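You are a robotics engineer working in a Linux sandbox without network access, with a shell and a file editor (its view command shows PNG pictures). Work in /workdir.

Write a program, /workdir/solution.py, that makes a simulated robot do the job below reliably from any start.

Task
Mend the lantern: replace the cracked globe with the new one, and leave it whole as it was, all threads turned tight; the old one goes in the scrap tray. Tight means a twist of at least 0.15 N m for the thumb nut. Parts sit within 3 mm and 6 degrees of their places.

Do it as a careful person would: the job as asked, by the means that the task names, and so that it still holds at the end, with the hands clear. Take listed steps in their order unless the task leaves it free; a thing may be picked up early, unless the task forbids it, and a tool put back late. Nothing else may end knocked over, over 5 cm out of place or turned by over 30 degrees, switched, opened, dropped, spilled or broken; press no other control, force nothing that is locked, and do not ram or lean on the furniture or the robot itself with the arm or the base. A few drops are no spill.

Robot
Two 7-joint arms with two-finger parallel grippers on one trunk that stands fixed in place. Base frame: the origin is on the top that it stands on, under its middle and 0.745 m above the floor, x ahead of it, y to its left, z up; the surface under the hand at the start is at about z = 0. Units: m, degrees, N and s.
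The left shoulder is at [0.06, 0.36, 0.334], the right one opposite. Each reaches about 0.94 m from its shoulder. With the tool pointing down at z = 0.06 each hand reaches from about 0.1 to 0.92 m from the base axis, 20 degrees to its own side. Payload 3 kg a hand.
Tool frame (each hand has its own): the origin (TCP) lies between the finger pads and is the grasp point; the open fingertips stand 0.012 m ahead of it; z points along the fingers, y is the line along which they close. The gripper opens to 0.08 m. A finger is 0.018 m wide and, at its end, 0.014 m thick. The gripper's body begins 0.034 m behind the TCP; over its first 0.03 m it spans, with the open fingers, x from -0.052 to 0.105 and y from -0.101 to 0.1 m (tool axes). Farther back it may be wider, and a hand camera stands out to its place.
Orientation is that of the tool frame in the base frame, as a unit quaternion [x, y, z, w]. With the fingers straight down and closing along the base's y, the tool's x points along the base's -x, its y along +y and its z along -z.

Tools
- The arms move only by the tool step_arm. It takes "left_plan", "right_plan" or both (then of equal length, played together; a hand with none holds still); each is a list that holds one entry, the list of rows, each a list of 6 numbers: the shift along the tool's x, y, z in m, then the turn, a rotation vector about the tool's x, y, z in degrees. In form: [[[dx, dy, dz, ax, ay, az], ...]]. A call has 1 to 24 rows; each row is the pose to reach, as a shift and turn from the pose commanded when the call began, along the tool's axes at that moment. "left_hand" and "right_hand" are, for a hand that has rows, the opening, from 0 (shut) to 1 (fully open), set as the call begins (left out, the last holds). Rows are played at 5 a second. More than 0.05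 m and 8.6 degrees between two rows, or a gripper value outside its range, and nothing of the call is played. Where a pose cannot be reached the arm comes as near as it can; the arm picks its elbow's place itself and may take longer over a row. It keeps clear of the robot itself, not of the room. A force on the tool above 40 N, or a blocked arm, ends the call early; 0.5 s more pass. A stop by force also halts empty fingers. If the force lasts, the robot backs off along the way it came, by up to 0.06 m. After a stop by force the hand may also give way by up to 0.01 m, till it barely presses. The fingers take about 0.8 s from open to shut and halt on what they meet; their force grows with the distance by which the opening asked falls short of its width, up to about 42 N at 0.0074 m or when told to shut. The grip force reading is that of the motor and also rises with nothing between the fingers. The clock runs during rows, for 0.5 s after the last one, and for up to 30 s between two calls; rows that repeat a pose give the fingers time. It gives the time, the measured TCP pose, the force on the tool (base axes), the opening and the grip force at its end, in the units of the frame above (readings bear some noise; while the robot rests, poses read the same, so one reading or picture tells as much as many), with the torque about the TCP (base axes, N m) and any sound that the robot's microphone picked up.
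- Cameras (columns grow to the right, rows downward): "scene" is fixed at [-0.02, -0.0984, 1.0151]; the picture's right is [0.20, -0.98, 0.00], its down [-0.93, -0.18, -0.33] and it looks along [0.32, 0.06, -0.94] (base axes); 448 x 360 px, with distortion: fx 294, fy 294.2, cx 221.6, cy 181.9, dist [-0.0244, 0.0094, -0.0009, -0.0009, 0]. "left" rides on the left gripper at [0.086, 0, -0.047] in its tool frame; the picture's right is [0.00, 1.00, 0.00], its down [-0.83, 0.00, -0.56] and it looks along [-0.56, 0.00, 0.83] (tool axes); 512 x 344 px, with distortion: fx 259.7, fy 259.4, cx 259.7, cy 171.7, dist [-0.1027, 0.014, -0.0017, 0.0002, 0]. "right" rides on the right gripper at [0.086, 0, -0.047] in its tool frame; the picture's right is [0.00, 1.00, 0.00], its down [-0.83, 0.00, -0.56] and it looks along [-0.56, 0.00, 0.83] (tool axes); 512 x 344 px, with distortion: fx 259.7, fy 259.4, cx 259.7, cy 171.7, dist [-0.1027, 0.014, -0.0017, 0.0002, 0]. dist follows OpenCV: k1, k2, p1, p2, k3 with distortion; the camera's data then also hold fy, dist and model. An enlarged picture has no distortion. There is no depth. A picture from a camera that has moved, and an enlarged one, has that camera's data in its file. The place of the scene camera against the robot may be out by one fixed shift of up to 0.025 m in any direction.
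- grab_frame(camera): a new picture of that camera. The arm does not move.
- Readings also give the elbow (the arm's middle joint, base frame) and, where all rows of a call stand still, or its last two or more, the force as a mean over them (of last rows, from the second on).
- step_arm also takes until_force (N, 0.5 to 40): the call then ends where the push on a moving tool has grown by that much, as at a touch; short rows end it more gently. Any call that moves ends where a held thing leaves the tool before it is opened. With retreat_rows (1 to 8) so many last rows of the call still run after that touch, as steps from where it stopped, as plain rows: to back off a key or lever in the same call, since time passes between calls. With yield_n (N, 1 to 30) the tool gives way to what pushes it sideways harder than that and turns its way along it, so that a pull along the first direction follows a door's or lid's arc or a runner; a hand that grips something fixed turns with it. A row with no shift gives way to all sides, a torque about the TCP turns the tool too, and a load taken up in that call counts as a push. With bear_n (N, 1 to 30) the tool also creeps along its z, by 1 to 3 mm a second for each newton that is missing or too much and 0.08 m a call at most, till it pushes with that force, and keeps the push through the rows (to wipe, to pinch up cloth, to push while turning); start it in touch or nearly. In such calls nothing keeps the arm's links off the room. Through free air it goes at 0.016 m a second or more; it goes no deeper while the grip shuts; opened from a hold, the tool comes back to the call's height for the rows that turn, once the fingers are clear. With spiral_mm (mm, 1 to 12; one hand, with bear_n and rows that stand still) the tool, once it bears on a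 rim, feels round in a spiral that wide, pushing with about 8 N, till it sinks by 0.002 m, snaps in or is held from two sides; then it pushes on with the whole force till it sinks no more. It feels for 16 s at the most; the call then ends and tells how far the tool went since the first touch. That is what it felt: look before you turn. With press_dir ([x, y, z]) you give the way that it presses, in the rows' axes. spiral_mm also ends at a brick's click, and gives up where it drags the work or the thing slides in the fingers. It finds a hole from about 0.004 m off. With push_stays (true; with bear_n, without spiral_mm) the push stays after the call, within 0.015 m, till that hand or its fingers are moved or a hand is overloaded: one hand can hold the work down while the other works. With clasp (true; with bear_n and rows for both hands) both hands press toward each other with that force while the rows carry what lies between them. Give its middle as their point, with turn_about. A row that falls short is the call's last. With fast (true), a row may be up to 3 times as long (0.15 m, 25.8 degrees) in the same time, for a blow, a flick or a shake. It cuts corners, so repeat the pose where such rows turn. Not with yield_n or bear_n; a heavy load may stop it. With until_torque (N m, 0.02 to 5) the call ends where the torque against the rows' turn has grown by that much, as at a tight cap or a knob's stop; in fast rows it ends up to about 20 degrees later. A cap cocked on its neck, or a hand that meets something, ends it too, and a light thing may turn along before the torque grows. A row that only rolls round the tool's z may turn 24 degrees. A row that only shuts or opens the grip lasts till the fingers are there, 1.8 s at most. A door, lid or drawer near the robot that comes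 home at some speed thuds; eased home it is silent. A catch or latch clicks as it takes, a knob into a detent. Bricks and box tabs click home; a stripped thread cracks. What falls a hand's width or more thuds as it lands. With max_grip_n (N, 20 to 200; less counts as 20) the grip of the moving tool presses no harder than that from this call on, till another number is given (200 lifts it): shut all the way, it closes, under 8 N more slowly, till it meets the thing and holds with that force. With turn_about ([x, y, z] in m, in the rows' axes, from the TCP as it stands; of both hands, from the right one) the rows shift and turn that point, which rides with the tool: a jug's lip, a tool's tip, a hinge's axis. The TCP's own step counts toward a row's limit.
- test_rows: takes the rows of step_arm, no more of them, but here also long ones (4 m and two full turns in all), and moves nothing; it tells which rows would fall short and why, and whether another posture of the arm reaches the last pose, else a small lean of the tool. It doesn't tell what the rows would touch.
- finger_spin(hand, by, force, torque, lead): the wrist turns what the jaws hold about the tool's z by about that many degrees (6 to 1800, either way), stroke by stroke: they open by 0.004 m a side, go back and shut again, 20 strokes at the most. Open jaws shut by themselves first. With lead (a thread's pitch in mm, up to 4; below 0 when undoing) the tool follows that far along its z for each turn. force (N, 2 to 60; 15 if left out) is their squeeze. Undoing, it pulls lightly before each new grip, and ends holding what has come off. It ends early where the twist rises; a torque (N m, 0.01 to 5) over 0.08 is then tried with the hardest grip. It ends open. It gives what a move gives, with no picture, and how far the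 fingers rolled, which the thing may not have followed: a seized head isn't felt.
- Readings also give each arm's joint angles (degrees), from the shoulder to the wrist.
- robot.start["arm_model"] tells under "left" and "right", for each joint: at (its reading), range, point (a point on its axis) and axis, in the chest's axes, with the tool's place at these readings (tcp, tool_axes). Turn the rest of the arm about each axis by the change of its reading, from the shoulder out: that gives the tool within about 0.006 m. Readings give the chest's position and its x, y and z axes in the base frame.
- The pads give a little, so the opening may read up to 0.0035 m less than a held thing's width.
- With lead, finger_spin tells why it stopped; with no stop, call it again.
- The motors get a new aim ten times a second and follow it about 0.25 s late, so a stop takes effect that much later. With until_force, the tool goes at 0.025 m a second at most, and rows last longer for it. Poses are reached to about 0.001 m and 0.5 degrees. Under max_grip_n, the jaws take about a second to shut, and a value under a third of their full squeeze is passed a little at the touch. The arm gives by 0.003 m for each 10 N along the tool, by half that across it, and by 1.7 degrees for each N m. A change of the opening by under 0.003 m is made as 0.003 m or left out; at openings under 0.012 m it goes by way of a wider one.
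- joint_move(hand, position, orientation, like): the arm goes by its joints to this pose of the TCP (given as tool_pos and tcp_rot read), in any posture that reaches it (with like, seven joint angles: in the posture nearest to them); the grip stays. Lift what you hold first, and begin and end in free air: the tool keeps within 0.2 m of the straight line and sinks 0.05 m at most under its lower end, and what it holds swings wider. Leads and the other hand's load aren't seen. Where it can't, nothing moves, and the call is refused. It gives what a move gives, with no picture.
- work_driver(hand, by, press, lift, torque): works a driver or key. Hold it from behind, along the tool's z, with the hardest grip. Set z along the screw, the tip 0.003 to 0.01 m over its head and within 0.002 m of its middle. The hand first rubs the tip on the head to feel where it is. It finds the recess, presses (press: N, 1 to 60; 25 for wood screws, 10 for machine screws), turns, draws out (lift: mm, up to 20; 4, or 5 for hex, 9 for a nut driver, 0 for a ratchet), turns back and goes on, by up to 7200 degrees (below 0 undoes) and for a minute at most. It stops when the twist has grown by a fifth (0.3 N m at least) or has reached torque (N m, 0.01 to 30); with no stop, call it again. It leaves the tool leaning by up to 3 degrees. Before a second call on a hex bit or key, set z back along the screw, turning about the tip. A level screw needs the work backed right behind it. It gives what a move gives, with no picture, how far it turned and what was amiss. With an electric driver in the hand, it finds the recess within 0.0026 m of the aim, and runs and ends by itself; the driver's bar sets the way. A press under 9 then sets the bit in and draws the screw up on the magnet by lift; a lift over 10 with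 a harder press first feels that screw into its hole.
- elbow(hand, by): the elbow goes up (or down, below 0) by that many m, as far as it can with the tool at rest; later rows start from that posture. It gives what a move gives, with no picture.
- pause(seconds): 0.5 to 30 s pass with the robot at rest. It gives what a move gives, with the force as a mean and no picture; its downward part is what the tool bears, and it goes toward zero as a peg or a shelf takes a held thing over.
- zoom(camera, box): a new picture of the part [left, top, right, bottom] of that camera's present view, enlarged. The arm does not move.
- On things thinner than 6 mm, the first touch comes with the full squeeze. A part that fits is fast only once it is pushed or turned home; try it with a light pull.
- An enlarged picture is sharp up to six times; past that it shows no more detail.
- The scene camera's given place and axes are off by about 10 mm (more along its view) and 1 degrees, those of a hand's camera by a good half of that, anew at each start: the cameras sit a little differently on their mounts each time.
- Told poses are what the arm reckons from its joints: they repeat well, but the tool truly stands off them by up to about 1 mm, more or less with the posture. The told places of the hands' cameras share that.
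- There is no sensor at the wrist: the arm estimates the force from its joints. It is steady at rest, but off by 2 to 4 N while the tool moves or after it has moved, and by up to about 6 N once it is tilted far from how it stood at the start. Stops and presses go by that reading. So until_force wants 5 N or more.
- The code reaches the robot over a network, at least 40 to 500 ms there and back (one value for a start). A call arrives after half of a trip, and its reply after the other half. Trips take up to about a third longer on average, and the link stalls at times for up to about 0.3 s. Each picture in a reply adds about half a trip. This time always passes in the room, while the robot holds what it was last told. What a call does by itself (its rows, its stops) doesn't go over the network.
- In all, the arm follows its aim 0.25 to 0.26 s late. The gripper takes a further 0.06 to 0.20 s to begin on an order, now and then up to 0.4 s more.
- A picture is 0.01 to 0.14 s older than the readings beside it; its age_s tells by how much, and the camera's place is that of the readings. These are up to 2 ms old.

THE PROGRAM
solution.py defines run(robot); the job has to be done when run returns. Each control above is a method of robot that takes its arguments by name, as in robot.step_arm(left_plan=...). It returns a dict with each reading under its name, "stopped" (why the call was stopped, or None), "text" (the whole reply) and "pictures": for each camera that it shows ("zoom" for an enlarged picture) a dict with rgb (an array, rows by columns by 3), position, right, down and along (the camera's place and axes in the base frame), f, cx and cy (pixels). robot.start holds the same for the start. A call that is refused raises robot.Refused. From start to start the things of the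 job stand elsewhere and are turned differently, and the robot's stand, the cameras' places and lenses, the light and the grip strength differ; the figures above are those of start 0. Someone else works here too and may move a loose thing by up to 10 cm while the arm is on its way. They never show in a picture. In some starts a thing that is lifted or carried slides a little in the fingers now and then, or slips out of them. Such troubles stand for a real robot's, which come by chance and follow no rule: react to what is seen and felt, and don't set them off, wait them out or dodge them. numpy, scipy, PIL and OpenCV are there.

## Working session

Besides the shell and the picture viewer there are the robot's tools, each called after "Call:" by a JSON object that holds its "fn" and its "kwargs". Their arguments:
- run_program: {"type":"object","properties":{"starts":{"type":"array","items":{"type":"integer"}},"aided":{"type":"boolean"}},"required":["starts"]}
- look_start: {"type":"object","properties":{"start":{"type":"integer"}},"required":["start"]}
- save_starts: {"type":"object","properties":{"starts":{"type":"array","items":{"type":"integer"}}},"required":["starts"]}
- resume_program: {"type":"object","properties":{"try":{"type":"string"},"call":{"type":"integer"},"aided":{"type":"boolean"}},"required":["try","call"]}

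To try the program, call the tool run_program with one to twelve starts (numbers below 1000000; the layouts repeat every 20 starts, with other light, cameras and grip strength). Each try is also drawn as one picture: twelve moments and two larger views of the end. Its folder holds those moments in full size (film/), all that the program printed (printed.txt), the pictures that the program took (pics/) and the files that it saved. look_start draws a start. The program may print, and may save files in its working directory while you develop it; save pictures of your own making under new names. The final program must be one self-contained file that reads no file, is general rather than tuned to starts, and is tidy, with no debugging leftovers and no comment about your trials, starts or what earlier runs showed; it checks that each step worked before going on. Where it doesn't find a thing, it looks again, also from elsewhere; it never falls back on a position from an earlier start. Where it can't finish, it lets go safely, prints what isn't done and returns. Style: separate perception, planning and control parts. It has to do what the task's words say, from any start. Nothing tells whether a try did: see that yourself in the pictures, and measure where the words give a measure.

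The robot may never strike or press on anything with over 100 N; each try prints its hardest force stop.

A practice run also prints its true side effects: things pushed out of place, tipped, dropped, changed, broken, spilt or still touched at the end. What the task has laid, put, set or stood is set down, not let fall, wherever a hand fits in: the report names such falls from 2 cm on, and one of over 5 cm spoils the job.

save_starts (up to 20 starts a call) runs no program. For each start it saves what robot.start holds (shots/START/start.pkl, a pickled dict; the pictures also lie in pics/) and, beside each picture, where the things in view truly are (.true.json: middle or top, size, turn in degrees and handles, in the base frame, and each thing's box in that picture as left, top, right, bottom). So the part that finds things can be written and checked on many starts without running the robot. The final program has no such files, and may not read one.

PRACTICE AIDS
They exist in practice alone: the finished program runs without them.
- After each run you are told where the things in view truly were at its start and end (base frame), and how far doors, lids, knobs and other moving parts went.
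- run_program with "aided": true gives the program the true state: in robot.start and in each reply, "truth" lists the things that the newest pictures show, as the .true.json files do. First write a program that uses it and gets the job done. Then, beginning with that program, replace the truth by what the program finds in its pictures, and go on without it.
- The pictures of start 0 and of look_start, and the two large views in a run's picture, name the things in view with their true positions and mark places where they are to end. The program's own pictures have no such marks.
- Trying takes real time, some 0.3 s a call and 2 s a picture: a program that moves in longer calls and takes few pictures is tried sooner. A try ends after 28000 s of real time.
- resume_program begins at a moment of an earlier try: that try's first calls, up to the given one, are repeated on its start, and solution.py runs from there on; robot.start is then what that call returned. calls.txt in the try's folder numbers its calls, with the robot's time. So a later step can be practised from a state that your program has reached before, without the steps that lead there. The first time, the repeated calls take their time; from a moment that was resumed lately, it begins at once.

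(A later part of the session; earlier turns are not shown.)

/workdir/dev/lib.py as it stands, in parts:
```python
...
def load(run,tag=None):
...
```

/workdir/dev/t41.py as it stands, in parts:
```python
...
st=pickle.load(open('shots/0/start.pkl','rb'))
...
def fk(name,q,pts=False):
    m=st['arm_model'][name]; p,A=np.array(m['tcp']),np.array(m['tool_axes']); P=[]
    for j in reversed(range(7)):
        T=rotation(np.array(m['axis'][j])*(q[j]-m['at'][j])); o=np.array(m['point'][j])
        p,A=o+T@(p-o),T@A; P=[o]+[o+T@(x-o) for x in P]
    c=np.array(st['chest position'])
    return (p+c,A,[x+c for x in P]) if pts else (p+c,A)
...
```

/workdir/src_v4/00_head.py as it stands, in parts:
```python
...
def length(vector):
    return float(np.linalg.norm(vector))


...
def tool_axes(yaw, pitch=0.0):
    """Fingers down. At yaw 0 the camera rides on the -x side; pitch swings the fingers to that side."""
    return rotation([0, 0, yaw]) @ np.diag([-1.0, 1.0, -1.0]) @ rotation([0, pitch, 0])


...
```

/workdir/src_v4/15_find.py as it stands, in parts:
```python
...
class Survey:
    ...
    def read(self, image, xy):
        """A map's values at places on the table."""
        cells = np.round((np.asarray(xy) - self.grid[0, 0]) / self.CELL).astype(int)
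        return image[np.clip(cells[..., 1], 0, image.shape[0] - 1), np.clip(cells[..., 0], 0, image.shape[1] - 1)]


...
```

```bash
cd /workdir && cat src/15_find.py dev/debug.py dev/e14.py dev/t41.py dev/t42.py dev/embed.py
```

```text
def ramp(values, zero, one):
    return np.clip((values - zero) / (one - zero), 0, 1)


def table_colour(views):
    """The colour of the table's wood, which fills most of what a camera sees near the robot."""
    plans = [Plan(view, view.origin, 0.0, 0.2, 0.005) for view in views]
    logs = np.log(np.concatenate([plan.rgb[plan.seen] for plan in plans]) + 6)
    warmth = logs[:, 0] - logs[:, 2]
    return np.median(logs[warmth > np.median(warmth)], 0)


def materials(rgb, wood):
    """For each pixel, from 0 to 1, how much it looks like each material. Colours count against the wood's."""
    logs = np.log(cv2.GaussianBlur(rgb, (0, 0), 0.8) + 6) - wood.astype(np.float32)
    warm, green, light = logs[..., 0] - logs[..., 2], logs[..., 1] - logs[..., 0], logs.mean(-1)
    paint = ramp(green, 0.27, 0.38)
    grey, dark = ramp(warm, -0.2, -0.31) * (1 - paint), ramp(light, -0.35, -0.6)
    return {"paint": paint, "brass": ramp(warm, 0.25, 0.5), "grey": grey, "black": grey * dark, "white": grey * (1 - dark),
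            "floor": ramp(warm, -0.34, -0.26) * ramp(warm, 0.3, 0.2) * ramp(light, -0.95, -0.75) * (1 - paint)}


class Survey:
    """What several views from above show of the table, on one grid."""

    CELL = 0.004

    def __init__(self, views, wood):
        self.views, self.materials = views, [materials(view.rgb, wood) for view in views]
        self.grid = np.stack(np.meshgrid(np.arange(-0.05, 0.7, self.CELL), np.arange(-0.72, 0.72, self.CELL)), -1)

    def layers(self, material, z):
        """For each view: the material that lies behind each cell at height z, and whether the cell is in view."""
        points = np.dstack([self.grid, np.full(self.grid.shape[:2], z)])
        for view, found in zip(self.views, self.materials):
            pixels = view.project(points)
            seen = view.holds(pixels).astype(np.float32)
            yield view.sample(pixels, found[material]) * seen, seen

    def share(self, material, z, outer, inner=0.0):
        """The material's share of a disc or ring round each cell, as a mean over the views."""
        steps = np.arange(-round(outer / self.CELL), round(outer / self.CELL) + 1) * self.CELL
        distance = np.hypot(steps[:, None], steps[None, :])
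        kernel = ((distance <= outer) & (distance >= inner)).astype(np.float32)
        amount, seen = map(sum, zip(*self.layers(material, z)))
        return cv2.filter2D(amount, -1, kernel) / np.maximum(cv2.filter2D(seen, -1, kernel), kernel.sum())

    def best(self, score, least, apart=0.06, count=3):
        rows, columns = np.nonzero((score >= ndimage.maximum_filter(score, int(2 * apart / self.CELL))) & (score > least))
        order = np.argsort(-score[rows, columns])[:count]
        debug_scores(score[rows, columns][order])  # DEBUG
        return [self.grid[rows[i], columns[i]] for i in order]

    def nearest(self, xy):
        return min(self.views, key=lambda view: length(view.origin[:2] - xy))

    def lanterns(self):
        """Likely places of the lantern, the best first: a green disc with bare table round it."""
        return self.best(self.share("paint", 0.04, TANK_RADIUS) * self.share("floor", 0.04, 0.095, 0.07), 0.1)

    def white_globes(self):
        """Likely places of an upright white globe: a white column with a round rim on top."""
        white = np.minimum(self.share("white", 0.07, GLOBE_RADIUS), self.share("white", 0.035, GLOBE_RADIUS))
        found = []
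        for xy in self.best(white * self.share("floor", 0.05, 0.06, 0.042), 0.2, 0.035, 60):
            top = at(xy, GLOBE_HEIGHT)
            plan = Plan(self.nearest(xy), xy, GLOBE_HEIGHT, 0.055, 0.001)
            rim = [np.minimum(plan.ring_score(k * GLOBE_RADIUS), plan.ring_score(k * GLOBE_BORE)) for k in (0.96, 1, 1.04)]
            found += plan.peaks(np.max(rim, 0) * (np.linalg.norm(plan.points - top, axis=-1) < 0.02))
        debug_scores(sorted(score for score, _ in found)[::-1][:4] + [len(found)])  # DEBUG
        return [point[:2] for score, point in sorted(found, key=lambda item: -item[0]) if score > 0.65]

    def scrap_tray(self):
        """The black tray's middle and the bearing of its long side, or None."""
        amount, seen = map(sum, zip(*self.layers("black", SCRAP_RIM * 0.7)))
        black = (amount > 0.5 * np.maximum(seen, 1)).astype(np.uint8)
        black = cv2.morphologyEx(black, cv2.MORPH_OPEN, np.ones((3, 3), np.uint8))
        found = []
        for outline in cv2.findContours(black, cv2.RETR_EXTERNAL, cv2.CHAIN_APPROX_SIMPLE)[0]:
            middle, sides, angle = cv2.minAreaRect(outline)
            misfit = np.abs(np.sort(sides)[::-1] * self.CELL - SCRAP_SIZE).max()
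            if misfit < 0.03 and cv2.contourArea(cv2.convexHull(outline)) > 0.75 * sides[0] * sides[1]:
                found.append((misfit, self.grid[0, 0] + self.CELL * np.array(middle), angle + 90 * (sides[1] > sides[0])))
        return min(found, key=lambda item: item[0])[1:] if found else None

    def blobs(self, material, z, radius):
        """Likely places of a small thing of one material."""
        return self.best(self.share(material, z, radius) * (1 - self.share(material, z, 3.2 * radius, 2.4 * radius)), 0.3, 0.03, 6)

    def stand_room(self):
        """For each cell, how far off the foot of the leaflet's stand is: the white that covers the far table."""
        votes = np.zeros(self.grid.shape[:2])
        for amount, seen in self.layers("white", 0.0):
            white = cv2.morphologyEx((amount > 0.6).astype(np.uint8), cv2.MORPH_OPEN, np.ones((2, 2), np.uint8))
            covered = np.zeros_like(white)
            for outline in cv2.findContours(white, cv2.RETR_EXTERNAL, cv2.CHAIN_APPROX_SIMPLE)[0]:
                if cv2.contourArea(outline) * self.CELL ** 2 > 0.0015 and self.grid[0, outline[..., 0].max(), 0] > 0.55:
                    cv2.fillConvexPoly(covered, cv2.convexHull(outline), 1)
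            votes += np.where(covered, 1, -seen)
        return self.CELL * ndimage.distance_transform_edt(votes <= 0)

    def even_room(self):
        """For each cell, how far the bare and even surface reaches round it."""
        points = np.dstack([self.grid, np.zeros(self.grid.shape[:2])])
        even, nearness = np.zeros(points.shape[:2], bool), np.full(points.shape[:2], np.inf)
        for view, found in zip(self.views, self.materials):
            pixels, distance = view.project(points), np.linalg.norm(points - view.origin, axis=-1)
            better = view.holds(pixels) & (distance < nearness)
            bare = (view.sample(pixels, unevenness(view)) < 1) & (view.sample(pixels, found["floor"]) > 0.5)
            even[better], nearness[better] = bare[better], distance[better]
        return self.CELL * ndimage.distance_transform_edt(even)

    def read(self, image, xy):
        """A map's values at places on the table."""
        cells = np.round((np.asarray(xy) - self.grid[0, 0]) / self.CELL).astype(int)
        return image[np.clip(cells[..., 1], 0, image.shape[0] - 1), np.clip(cells[..., 0], 0, image.shape[1] - 1)]


def unevenness(view):
    """Above 1 at the edges of things on the table, below 1 for wood grain and soft shadows."""
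    millimetre = 0.001 / view.pixel_size(view.origin + view.axes[:, 2] * view.origin[2])
    light = np.log(view.rgb.mean(-1) + 6)
    return np.abs(cv2.GaussianBlur(light, (0, 0), 2.7 * millimetre) - cv2.GaussianBlur(light, (0, 0), 8 * millimetre)) / 0.04


def share_of(view, wood, material, centre, radius):
    """A material's share of what the view shows of a level disc; None where it shows less than half of it."""
    plan = Plan(view, centre, centre[2], radius, 0.002)
    disc = np.linalg.norm(plan.points - centre, axis=-1) <= radius
    seen = disc & plan.seen
    return float(materials(plan.rgb, wood)[material][seen].mean()) if seen.sum() > 0.5 * disc.sum() else None


def sight(view, shape, guess, reach, rise=0.0, turn=0.0, lean=0.15, covers=()):
    """Finds a thing at rest whose place may be out by reach, its height by rise and its yaw by turn."""
    spread = (0.003, 0.003, max(rise, 0.0004), lean, lean, 3.0 if turn else 0.0)
    found = []
    for share in (0, 0.4, 1):
        sighting = Sighting(view, shape, guess, spread, covers=covers)
        if share:
            sighting.home_in(share * reach, share * rise, share * turn)
        found.append(sighting.fit())
        if sighting.support > 0.85:
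            break
    return max(found, key=lambda sighting: sighting.support)


def sight_held(view, part):
    """Finds a part between the fingers; it may have slid, turned, and swung about the line along which they close."""
    spin = 0 if part.kind.round else 1
    spread, steps = (0.002, 0.0005, 0.003, 0.3, 3.0, 3.0 * spin), (0.001, 1, 0.0007, 1, 1.5, 1.5)
    found = []
    for searches in ([], [(0, 0, 0.014, 0, 0, 24 * spin)], [(0.006, 0, 0.01, 0, 12, 0), (0.002, 0, 0.002, 0, 0, 12 * spin)]):
        sighting = Sighting(view, part.shape, view.carrier @ part.in_hand, spread, view.carrier.axes)
        for reach in searches:
            sighting.search(reach, steps)
        found.append((sighting.fit().support - 0.03 * len(searches), sighting))
    return max(found, key=lambda item: item[0])[1]

import pickle, time, os, copy
np.set_printoptions(precision=4, suppress=True, linewidth=220)
DBG = dict(views=0, quiet=True, tag='', first=0, t0=time.time())
def log(*a):
    with open('log.txt','a') as f: print(*a,file=f)
def debug_move(arm, stop):
    r = arm.reply
    extra = {k: v for k, v in r.items() if k not in ('text', 'truth', 'pictures', 'clock','stopped') and not k.startswith(('left_', 'right_', 'chest', 'head pan', 'right joints', 'left joints','stopped in','stops so far')) and v is not None}
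    if DBG['quiet'] and not stop and not extra: return
    p, R = arm.pose
    log(f"  ~[{r['clock']:.1f}] {arm.name[0]} {p} yaw {arm.yaw:.0f} err {np.round((p-arm.aim)*1000,1)} F {arm.reading('ft_force')} Tz {arm.reading('ft_torque')[2]} gap {arm.gap} q7 {arm.reading('joint angles')[6]} {str(stop or '')[:110]} {extra or ''}")
def debug_view(arm, picture):
    DBG['views'] += 1
    pic = dict(picture); pic['rgb'] = cv2.imencode('.png', np.asarray(picture['rgb']))[1]
    with open('views.pkl', 'ab') as f:
        pickle.dump(dict(n=DBG['views'], tag=DBG['tag'], hand=arm.name, pic=pic, pose=tuple(arm.pose), mount=tuple(arm.mount.pose()), gap=arm.gap, clock=arm.reply['clock'], truth=arm.reply.get('truth'), wood=arm.wood), f)
def debug_sight(name,s,arm,held=None):
    log(f"  #{DBG['views']} [{arm.reply['clock']:.0f}] {name} sup {s.support:.2f} {np.round(s.position*1000,1)} yaw {s.pose.yaw:.1f} tilt {s.pose.tilt:.1f}", '' if held is None else f"in hand {np.round(held.position*1000,1)} pitch {math.degrees(math.atan2(held.axes[0,2],-held.axes[2,2])):.1f} gap {arm.gap}")
def truth(arm, *names):
    return [o for o in arm.reply.get('truth', []) if (o['name'] in names or not names) and 'centre' in o]
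def show(arm, *names):
    if 'truth' in arm.reply: log('   truth', ' | '.join(f"{o['name'][:3]+o['name'][-5:]} {o.get('centre')} {o.get('yaw')} t{o.get('tilt')}" for o in truth(arm, *(names or ('thumb nut','lantern base','lantern hood','new globe','cracked globe')))))
def debug_scores(x): log('   scores',np.round(x,2))
def debug_resume(robot):
    return resumed(robot) if 'resumed' in globals() else None
def debug_step(job,index,name):
    if index<DBG['first']: return True
    if index>=DBG.get('last',99): return True
    if job.arm:
        log('STEP',index,name,job.arm.reply['clock'],'real',round(time.time()-DBG['t0'])); show(job.arm)
        pickle.dump(dict(index=index,arm=job.arms.index(job.arm),clock=job.arm.reply['clock'],
            arms=[dict({k:getattr(a,k) for k in('aim','aim_axes','yaw','pitch','wood')},told=tuple(a.mount.told),error=a.mount.error,proven=a.mount.proven,held=job.parts.index(a.held) if a.held else None) for a in job.arms],
            parts=[dict(rise=p.rise,yaw=p.yaw,pose=p.pose and tuple(p.pose),in_hand=p.in_hand and tuple(p.in_hand),on=p in job.lantern.parts) for p in job.parts],
            idle_turn=job.idle_turn,lantern=tuple(job.lantern.pose),scrap=job.scrap,even=np.uint8(np.minimum(job.table.even/0.002,255)),stand=np.uint8(np.minimum(job.table.stand/0.002,100))),open(f'cp_{index}.pkl','wb'))

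def run(robot):
    job=Job(robot); DBG['quiet']=False
    job.use(job.arms[0],[0.3,0.0])
    for giver,taker in (job.arms,job.arms[::-1]):
        giver.release(0.024); taker.release(0.036)
        giver.posture([21,-20,-3,143,100,74,-35])
        log('giver',giver.pose, giver.reading('joint angles'))
        taker.posture([33,-20,-3,143,92,74,55])
        log('taker',taker.pose, taker.yaw,taker.pitch, taker.reading('joint angles'))
        robot.grab_frame(camera='scene')
        P=giver.pose; z=P.axes[:,2]
        yaw=taker.yaw+wrap(bearing(z)-taker.yaw); 
        log('want',z,tool_axes(yaw,90)[:,2],yaw)
        try:
            taker.travel(P.position+z*0.06,yaw,90)
            taker.look()
            log('reach',taker.reaches([taker.goal(P.position+z*0.0155)]))
            taker.lower(P.position+z*0.0155)
            taker.look(); robot.grab_frame(camera='scene')
            taker.grip(0.024)
            log('there',P.inverse().carry(taker.pose.position),taker.gap,taker.reply['text'][:300])
        except Trouble as t: log('T',t)
        taker.go(taker.goal(P.position+z*0.12))
        taker.posture([5, -30, 0, 125, 0, 115, 0]); giver.posture([5, -30, 0, 125, 0, 115, 0])
# postures for a hand-over
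exec(open('/workdir/dev/lib.py').read())
st=pickle.load(open('shots/0/start.pkl','rb'))
for n in ('left','right'): print(n,st['arm_model'][n]['range'])
def fk(name,q,pts=False):
    m=st['arm_model'][name]; p,A=np.array(m['tcp']),np.array(m['tool_axes']); P=[]
    for j in reversed(range(7)):
        T=rotation(np.array(m['axis'][j])*(q[j]-m['at'][j])); o=np.array(m['point'][j])
        p,A=o+T@(p-o),T@A; P=[o]+[o+T@(x-o) for x in P]
    c=np.array(st['chest position'])
    return (p+c,A,[x+c for x in P]) if pts else (p+c,A)
print(fk('left',[5,-30,0,125,0,115,0])); print(fk('right',[5,-30,0,125,0,115,0]))
R=np.array(st['arm_model']['left']['range'])
for roll,X in (('cam up',[0,0,1]),('cam fwd',[1,0,0]),('cam back',[-1,0,0])):
  for M in ([0.42,0.05,0.45],[0.48,0.05,0.48]):
    z=np.array([0,-1,0.]); x=np.array(X,float); A=np.c_[x,np.cross(z,x),z]
    q0=np.array([10,-10,0,110,0,90,-45.])
    def res(q):
        p,B=fk('left',q); return np.r_[(p-M)*1000,Rotation.from_matrix(A.T@B).as_rotvec(degrees=True)*5,0.02*(q-q0)]
    best=min((least_squares(res,np.clip(q0+np.r_[0,0,0,0,s,0,t],R[:,0]+9,R[:,1]-9),bounds=(R[:,0]+8,R[:,1]-8)) for s in(-60,60) for t in (-90,0,90)),key=lambda r:r.cost)
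    print(roll,M,np.round(best.x,1),round(best.cost,1),[np.round(v,2) for v in fk('left',best.x,1)[2][3:]],np.round(fk('right',best.x)[1],2).tolist())
# edge strength on a loose nut's face: upright against upturned
exec(open('/workdir/dev/lib.py').read())
def rough(view,top):
    plan=Plan(view,top,top[2],0.014,0.00025)
    r=np.linalg.norm(plan.points-top,axis=-1); ring=(r>0.0048)&(r<0.0105)&plan.seen
    light=np.log(plan.rgb+12)
    d=np.abs(cv2.GaussianBlur(light,(0,0),1.5)-cv2.GaussianBlur(light,(0,0),3.0))[...,:2].mean(-1)
    e=np.linalg.norm(plan.edges,axis=-1)
    ring2=(r>0.0055)&(r<0.0098)&plan.seen
    return np.percentile(e[ring],95),np.percentile(d[ring2],95),plan.rgb
out=[]
for d in sorted(glob.glob('runs/02[247]*')+glob.glob('runs/038*')+glob.glob('runs/04[12]*')):
    run=os.path.basename(d)
    if not os.path.exists(d+'/views.pkl'): continue
    for v in load(run,'part'):
        p=v['pose'][0]
        if p[2]<0.18: continue
        for o in v['truth'] or []:
            if o['name']=='thumb nut' and o['centre'][2]<0.02 and length(p[:2]-o['centre'][:2])<0.03:
                w=mkview(v); s=sight(w,NUT_SHAPE,upright(at(o['centre'],0.014)),0.005,0.004)
                a,b,im=rough(w,s.position); out.append((o['tilt'],a,b,run,v['n'],s.support,s.position[2],im))
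for t in (0,180):
    x=np.array([[o[1],o[2],o[6]] for o in out if abs(o[0]-t)<10]); print(t,len(x),np.percentile(x,[0,50,90,100],axis=0).T)
w=sorted([o for o in out if o[0]<10],key=lambda o:-o[2])[:6]+[o for o in out if o[0]>170][:2]
save('my/t42.png',[o[-1] for o in w],cols=4,labels=['%.2f %.3f'%o[1:3] for o in w],scale=2.5)
# embed.py RUN STEP -> dev/state.py ; prints the call to resume from
import sys,pickle,base64,zlib
run,name=sys.argv[1:3]
st=pickle.load(open(f'runs/{run}/cp_{name}.pkl','rb'))
calls=[l.split() for l in open(f'runs/{run}/calls.txt') if l[0].isdigit()]
print('resume',run,[c[0] for c in calls if c[3] in('step_arm','joint_move','pause') and float(c[1])<=st['clock']+0.051][-1])
open('dev/state.py','w').write(f"\nimport base64,zlib\nSTATE=pickle.loads(zlib.decompress(base64.b64decode({base64.b64encode(zlib.compress(pickle.dumps(st)))!r})))\n"+'''
_run=run
def run(robot):
    robot.start['pictures']={n:robot.grab_frame(camera=n)['pictures'][n] for n in('left','right')}
    _run(robot)
def resumed(robot):
    st=STATE; job=Job(robot); DBG['first']=st['index']
    for a,d in zip(job.arms,st['arms']):
        for k in('aim','aim_axes','yaw','pitch','wood'): setattr(a,k,d[k])
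        a.mount=Mount(Pose(*d['told'])); a.mount.error,a.mount.proven=d['error'],d['proven']
        a.held=None if d['held'] is None else job.parts[d['held']]
    job.arm=job.arms[st['arm']]; job.lantern.parts=[]; job.lantern.pose=Pose(*st['lantern']); job.scrap=st['scrap']; job.idle_turn=st.get('idle_turn',56)
    for p,d in zip(job.parts,st['parts']):
        p.rise,p.yaw,p.pose,p.in_hand=d['rise'],d['yaw'],d['pose'] and Pose(*d['pose']),d['in_hand'] and Pose(*d['in_hand'])
        if d['on']: job.lantern.parts.append(p)
    t=object.__new__(Table); t.survey=Survey([],None); t.even,t.stand=st['even']*0.002,st['stand']*0.002; job.table=t
    for a in job.arms: a.table=t
    return job
''')
```

```bash
cd /workdir && ls runs | tail -8; cat runs/044*/log.txt | cut -c1-330 | head -60
```

```text
041_start401
041_start406
041_start408
042_start200
042_start401
042_start406
043_start6
044_start6
  ~[1.2] l [0.5904 0.2594 0.3904] yaw -0 err [-0.7  0.2  0.4] F [0.6, -0.8, -0.4] Tz 0.09 gap 0.0799 q7 10.4  
  ~[2.5] r [ 0.607  -0.2931  0.3904] yaw -0 err [-0.4 -0.4  0.4] F [-0.1, 0.2, 0.4] Tz -0.07 gap 0.0799 q7 7.0  
  ~[6.7] r [ 0.3668 -0.8087  0.3332] yaw -0 err [-240.6 -516.   -56.8] F [0.8, 1.4, -0.3] Tz 0.1 gap 0.0799 q7 -45.1  
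  ~[8.7] l [0.3346 0.3362 0.4749] yaw -0 err [-256.5   77.    84.9] F [0.5, -1.6, 0.5] Tz -0.05 gap 0.0799 q7 -0.7  
  ~[15.4] l [0.4553 0.0511 0.4709] yaw -5 err [ 120.7 -285.1   -4. ] F [0.6, -0.2, 0.9] Tz 0.0 gap 0.0245 q7 -34.9  
giver Pose(position=array([0.4553, 0.0511, 0.4709]), axes=array([[-1.    ,  0.0043,  0.0071],
       [-0.0071, -0.0085, -0.9999],
       [-0.0042, -1.    ,  0.0085]])) [19.9, -19.9, -2.0, 142.9, 100.1, 74.5, -34.9]
  ~[19.4] r [0.3694 0.0196 0.4501] yaw -9 err [  2.6 828.3 116.9] F [-0.6, -1.0, 0.5] Tz 0.0 gap 0.036 q7 54.9  
taker Pose(position=array([0.3694, 0.0196, 0.4501]), axes=array([[-0.07  ,  0.9617, -0.2651],
       [ 0.0921,  0.2708,  0.9582],
       [ 0.9933,  0.0427, -0.1076]])) -74.27298003641313 83.35421251359755 [32.7, -20.2, -2.6, 143.1, 92.0, 73.8, 54.9]
want [ 0.0071 -0.9999  0.0085] [-0.0071  1.     -0.    ] -89.59582429533278
  ~[21.5] r [ 0.4558 -0.0091  0.4718] yaw -90 err [ 0.1 -0.2  0.4] F [-2.7, -0.9, -0.5] Tz -0.13 gap 0.036 q7 55.1  
reach True
  ~[26.8] r [0.455  0.0357 0.4706] yaw -90 err [-0.4  0.1 -0.4] F [0.3, -1.3, -0.1] Tz 0.04 gap 0.036 q7 53.3  
  ~[29.0] r [0.4551 0.0356 0.4706] yaw -90 err [-0.  -0.1 -0.1] F [0.3, -1.4, -0.1] Tz 0.05 gap 0.024 q7 53.3  
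there [0.0003 0.0004 0.0155] 0.024 clock: 29.0
left_tool_pos: [0.4553, 0.0514, 0.4709]
left_tcp_rot: [0.001, -0.705, 0.71, -0.005]
left_ft_force: [0.5, 0.2, 0.6]
left_ft_torque: [0.06, 0.1, 0.0]
left_finger_gap: 0.0245
left_grasp_force: 0.2
left_joint angles: [19.9, -20.0, -2.0, 142.9, 100.1, 74.5, -34.8]
left_elbow: [0.032, 0.3731, 
  ~[30.4] r [ 0.4564 -0.0689  0.4719] yaw -90 err [ 0.3 -0.  -0. ] F [-1.9, -0.9, -0.8] Tz -0.03 gap 0.024 q7 55.9  
  ~[33.6] r [ 0.3347 -0.3362  0.4749] yaw -90 err [-121.4 -267.3    3. ] F [-1.2, 1.4, -0.2] Tz 0.07 gap 0.024 q7 0.0  
  ~[36.9] l [0.3346 0.3359 0.4747] yaw -153 err [-120.7  284.8    3.8] F [0.9, -2.2, 0.8] Tz -0.03 gap 0.0245 q7 0.0  
  ~[42.6] r [ 0.4557 -0.0517  0.4703] yaw 5 err [121.  284.5  -4.6] F [-2.3, -0.9, 0.0] Tz -0.19 gap 0.024 q7 -35.1  
giver Pose(position=array([ 0.4557, -0.0517,  0.4703]), axes=array([[-0.9999, -0.0085,  0.0141],
       [ 0.0142, -0.007 ,  0.9999],
       [-0.0084,  0.9999,  0.0071]])) [19.2, -20.1, -1.3, 143.1, 100.4, 74.3, -35.1]
  ~[45.7] l [ 0.3697 -0.02    0.4506] yaw -5 err [  35.1 -355.9  -24.1] F [-1.2, 0.4, 1.0] Tz 0.26 gap 0.0355 q7 55.2  
taker Pose(position=array([ 0.3697, -0.02  ,  0.4506]), axes=array([[-0.0651, -0.9611, -0.2684],
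       [-0.0918,  0.2736, -0.9575],
       [ 0.9936, -0.0377, -0.106 ]])) 74.1116997963017 83.53886696573034 [32.4, -20.0, -2.4, 142.9, 92.0, 74.1, 55.2]
want [0.0141 0.9999 0.0071] [-0.0141 -0.9999 -0.    ] 89.19190028842422
  ~[47.9] l [0.4573 0.0085 0.4704] yaw 89 err [ 0.8  0.2 -0.3] F [-0.8, -0.6, 0.3] Tz 0.14 gap 0.0355 q7 54.7  
reach True
  ~[53.1] l [ 0.4558 -0.0364  0.471 ] yaw 89 err [-0.1 -0.2  0.6] F [0.9, 1.2, -0.5] Tz -0.08 gap 0.0355 q7 53.5  
  ~[55.3] l [ 0.4558 -0.0364  0.471 ] yaw 89 err [-0.  -0.1  0.2] F [0.9, 1.2, -0.6] Tz -0.06 gap 0.0235 q7 53.5  
there [0.0001 0.0006 0.0153] 0.0235 clock: 55.3
left_tool_pos: [0.4558, -0.0364, 0.471]
left_tcp_rot: [-0.498, 0.502, -0.498, -0.502]
left_ft_force: [0.9, 1.2, -0.6]
left_ft_torque: [0.02, 0.07, -0.06]
left_finger_gap: 0.0235
left_grasp_force: 0.0
left_joint angles: [32.0, -13.0, -1.9, 135.6, 106.8, 65.1, 53.5]
left_elbow: [0.0691, 0.
  ~[56.6] l [0.4563 0.0684 0.4709] yaw 89 err [-1.1  0.1 -0.3] F [0.6, 0.2, -0.2] Tz 0.03 gap 0.0235 q7 55.9  
  ~[59.9] l [0.3347 0.3361 0.4748] yaw 89 err [-122.7  267.8    3.6] F [0.1, -1.8, 1.8] Tz -0.08 gap 0.0235 q7 0.1  
  ~[63.2] r [ 0.3351 -0.3366  0.4748] yaw 129 err [-120.6 -284.9    4.5] F [-0.5, 1.3, 0.4] Tz 0.14 gap 0.024 q7 -0.1  
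```

```bash
cd /workdir && grep -l "calibrate" runs/0[234]*/log.txt | while read f; do n=$(grep -c "^calibrate" $f); echo "$f $n"; done | awk '$2>3'; cat dev/lib.py; cat dev/tr.sh
```

```text
runs/022_start112/log.txt 6
runs/022_start118/log.txt 6
runs/022_start121/log.txt 6
runs/022_start127/log.txt 6
runs/023_start121/log.txt 6
runs/024_start102/log.txt 6
runs/024_start106/log.txt 6
runs/024_start108/log.txt 6
runs/024_start117/log.txt 6
runs/024_start132/log.txt 6
runs/027_start113/log.txt 6
runs/027_start114/log.txt 6
runs/027_start115/log.txt 6
runs/027_start116/log.txt 6
runs/027_start119/log.txt 6
runs/027_start120/log.txt 6
runs/027_start129/log.txt 6
runs/038_start200/log.txt 6
runs/038_start219/log.txt 6
runs/041_start401/log.txt 6
runs/041_start406/log.txt 6
runs/041_start408/log.txt 6
runs/042_start200/log.txt 6
runs/042_start401/log.txt 6
runs/042_start406/log.txt 6
# offline helpers: exec sources, load saved views
import glob,pickle,sys,os
import numpy as np, cv2
exec(''.join(open(f).read() for f in sorted(glob.glob('/workdir/src/*.py'))),globals())
np.set_printoptions(precision=4, suppress=True, linewidth=200)
def log(*a): pass
SC=[]
def debug_scores(x): SC.append(np.round(x,2))
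def load(run,tag=None):
    out=[]
    with open(f'/workdir/runs/{run}/views.pkl','rb') as f:
        try:
            while True:
                v=pickle.load(f)
                if tag is None or v['tag'].startswith(tag): out.append(v)
        except EOFError: pass
    return out
def mkview(v,mount=None):
    pic=dict(v['pic']); pic['rgb']=cv2.imdecode(pic['rgb'],1)
    return View(pic,Pose(*v['pose']),Pose(*(mount or v['mount'])),v['gap'])
def save(name,ims,cols=4,labels=None,scale=1):
    ims=[np.clip(i,0,255).astype(np.uint8) for i in ims]; ims=[np.dstack([i]*3) if i.ndim==2 else i for i in ims]
    ims=[cv2.resize(i,None,fx=scale,fy=scale,interpolation=cv2.INTER_AREA) for i in ims]
    h=max(i.shape[0] for i in ims); w=max(i.shape[1] for i in ims); rows=-(-len(ims)//cols)
    out=np.zeros((rows*h,cols*w,3),np.uint8)
    for k,i in enumerate(ims):
        i=np.ascontiguousarray(i)
        if labels: cv2.putText(i,str(labels[k]),(3,13),0,0.45,(255,255,0),1)
        out[k//cols*h:k//cols*h+i.shape[0],k%cols*w:k%cols*w+i.shape[1]]=i
    cv2.imwrite(name,out[...,::-1])
def things(vs):
    T={}
    for v in vs:
        for o in v['truth'] or []:
            if 'centre' in o: T[o['name']]=o
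    return T
def draw(im,view,pts,col=(255,0,255)):
    for p in view.project(np.asarray(pts).reshape(-1,3)):
        if 0<=p[0]<im.shape[1] and 0<=p[1]<im.shape[0]: im[int(p[1]+.5)%im.shape[0],int(p[0]+.5)%im.shape[1]]=col

def overlay(s,k=3,pad=12,size=None):
    w=s.view; pts,_=s.outline(s.pose); px=w.project(s.pose.carry(pts)); px=px[w.holds(px)]
    lo=np.maximum(px.min(0)-pad,0).astype(int); hi=np.minimum(px.max(0)+pad,[w.width,w.height]).astype(int)
    if size: k=min(size[0]/(hi-lo)[0],size[1]/(hi-lo)[1])
    im=np.ascontiguousarray(np.clip(cv2.resize(w.rgb[lo[1]:hi[1],lo[0]:hi[0]],None,fx=k,fy=k,interpolation=cv2.INTER_CUBIC),0,255).astype(np.uint8))
    f=lambda p:tuple(np.round((p-lo+0.5)*k-0.5).astype(int).tolist())
    for p in px: cv2.circle(im,f(p),1,(255,0,0),-1)
    if len(getattr(s,'points',[])):
        q=w.project(s.pose.carry(s.points))
        for p,e in zip(q,s.errors(s.pose)):
            if abs(e)<0.7: cv2.circle(im,f(p),1,(0,255,255),-1)
    return im
#!/bin/bash
# tr.sh RUN [before] [after] [pattern]: log round each trouble
grep -v '^nut\|  stroke\|  firm\|  along\|as much as was asked' runs/$1/log.txt | sed 's/ t0//g; s/lan base/L/; s/thub nut/N/g; s/lan hood/H/; s/newglobe/G/; s/craglobe/C/; s/, / /g; s/left hand would fall short//; s/right hand would fall short//' | grep -B${2:-5} -A${3:-5} "${4:-TROUBLE}" | cut -c1-215
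```

```bash
cd /workdir && for r in 022_start112 022_start118 022_start121 022_start127 024_start102 024_start106 024_start108 024_start117 027_start113 027_start114 027_start115 027_start116 027_start119 027_start120 027_start129; do echo $r $(grep "^calibrate" runs/$r/log.txt | tail -1 | sed 's/.*\] \[/[/'); done
cat > dev/t43.py <<'E'
exec(open('/workdir/dev/t41.py').read().split("print(fk('left'")[0])
R=np.array(st['arm_model']['left']['range'])
for M,pitch in (([0.455,0.07,0.46],80),([0.455,0.08,0.47],85)):
    A=tool_axes(90,pitch); q0=np.array([32,-13,-2,136,107,65,54.])
    def res(q):
        p,B=fk('left',q); return np.r_[(p-M)*1000,Rotation.from_matrix(A.T@B).as_rotvec(degrees=True)*5,0.02*(q-q0)]
    b=least_squares(res,q0); q=np.round(b.x); print(q,b.cost,fk('left',q),fk('right',q))
for i in range(20):
    import json
    t=json.load(open(glob.glob(f'shots/{i}/pics/*scene.true.json')[0])); t=t if isinstance(t,list) else t.get('things',t)
    for o in t:
        if o['name']=='lantern base': c=np.array(o['centre'][:2]); print(i,c,round(length(c-[0.06,0.36]),3),round(length(c-[0.06,-0.36]),3))
E
python3 dev/t43.py
```

```text
022_start112 [ 0.1853 -0.1082 -0. ] 74.82513542831191 0.0003547228598581143
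022_start118 [ 0.3118 0.0454 -0.0001] 61.936031772128814 0.0002659031641116818
022_start121 [0.1451 0.0395 0.0001] 68.65534837254798 0.00024413247370327267
022_start127 [ 0.2224 0.0669 -0. ] 58.74065244048328 0.00038757810694043
024_start102 [ 0.3802 -0.0015 0.0002] -64.07681132274568 0.0004536580159089181
024_start106 [ 0.311 -0.0063 -0.0001] -43.493860206300134 0.00039941574068024915
024_start108 [ 0.2606 0.01 -0.0001] 86.28867808165045 0.00033315161190720634
024_start117 [ 0.2557 -0.1209 0.0001] -86.34070699169526 0.00044614673086607894
027_start113 [ 0.2901 -0.058 0. ] -45.0213147392837 0.0004054285709131596
027_start114 [ 0.3566 -0.0984 0.0001] 66.11846528798188 0.00027678457057993044
027_start115 [ 0.3339 -0.0146 -0.0001] 74.91331256135368 0.0003665544223897541
027_start116 [ 0.2623 -0.0429 -0.0001] 49.26624651502065 0.0003822373195454646
027_start119 [ 0.2348 -0.0674 0.0001] -75.90017566628563 0.0003312807892878926
027_start120 [ 0.145 -0.1012 0. ] 42.72210930632441 0.0003645919520256507
027_start129 [ 0.3731 -0.0029 0.0002] 91.23697967117293 0.00034470955682870224
left [[-164.0, 164.0], [-99.0, 99.0], [-164.0, 164.0], [6.0, 174.0], [-164.0, 164.0], [-33.0, 179.0], [-209.0, 119.0]]
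right [[-164.0, 164.0], [-99.0, 99.0], [-164.0, 164.0], [6.0, 174.0], [-164.0, 164.0], [-33.0, 179.0], [-209.0, 119.0]]
[ 25. -22.  -7. 142.  88.  68.  62.] 0.1287783311938465 (array([0.4545, 0.0663, 0.4589]), array([[ 0.009 , -0.9999, -0.005 ],
       [-0.1734,  0.0034, -0.9848],
       [ 0.9848,  0.0097, -0.1734]])) (array([ 0.4546, -0.0663,  0.459 ]), array([[ 0.009 ,  0.9999, -0.0051],
       [ 0.1732,  0.0035,  0.9849],
       [ 0.9848, -0.0097, -0.1732]]))
[ 24. -23.  -9. 143.  91.  72.  59.] 0.11953555340090102 (array([0.4556, 0.0811, 0.4734]), array([[-0.0129, -0.9999,  0.0059],
       [-0.0828, -0.0048, -0.9966],
       [ 0.9965, -0.0134, -0.0827]])) (array([ 0.4556, -0.0811,  0.4735]), array([[-0.0129,  0.9999,  0.0058],
       [ 0.0826, -0.0047,  0.9966],
       [ 0.9965,  0.0134, -0.0825]]))
0 [ 0.147 -0.097] 0.465 0.277
1 [0.145 0.04 ] 0.331 0.409
2 [0.382 0.002] 0.482 0.484
3 [ 0.194 -0.117] 0.495 0.277
4 [ 0.206 -0.2  ] 0.579 0.217
5 [ 0.355 -0.013] 0.476 0.455
6 [ 0.31  -0.005] 0.442 0.434
7 [0.224 0.066] 0.337 0.456
8 [0.261 0.012] 0.402 0.423
9 [ 0.373 -0.001] 0.478 0.476
10 [ 0.224 -0.097] 0.486 0.31
11 [0.268 0.085] 0.345 0.491
12 [ 0.192 -0.103] 0.481 0.289
13 [ 0.292 -0.058] 0.478 0.381
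14 [ 0.36  -0.098] 0.548 0.398
15 [ 0.334 -0.014] 0.464 0.441
16 [ 0.254 -0.038] 0.443 0.376
17 [ 0.255 -0.122] 0.52 0.308
18 [0.313 0.046] 0.403 0.478
19 [ 0.235 -0.069] 0.463 0.34
```

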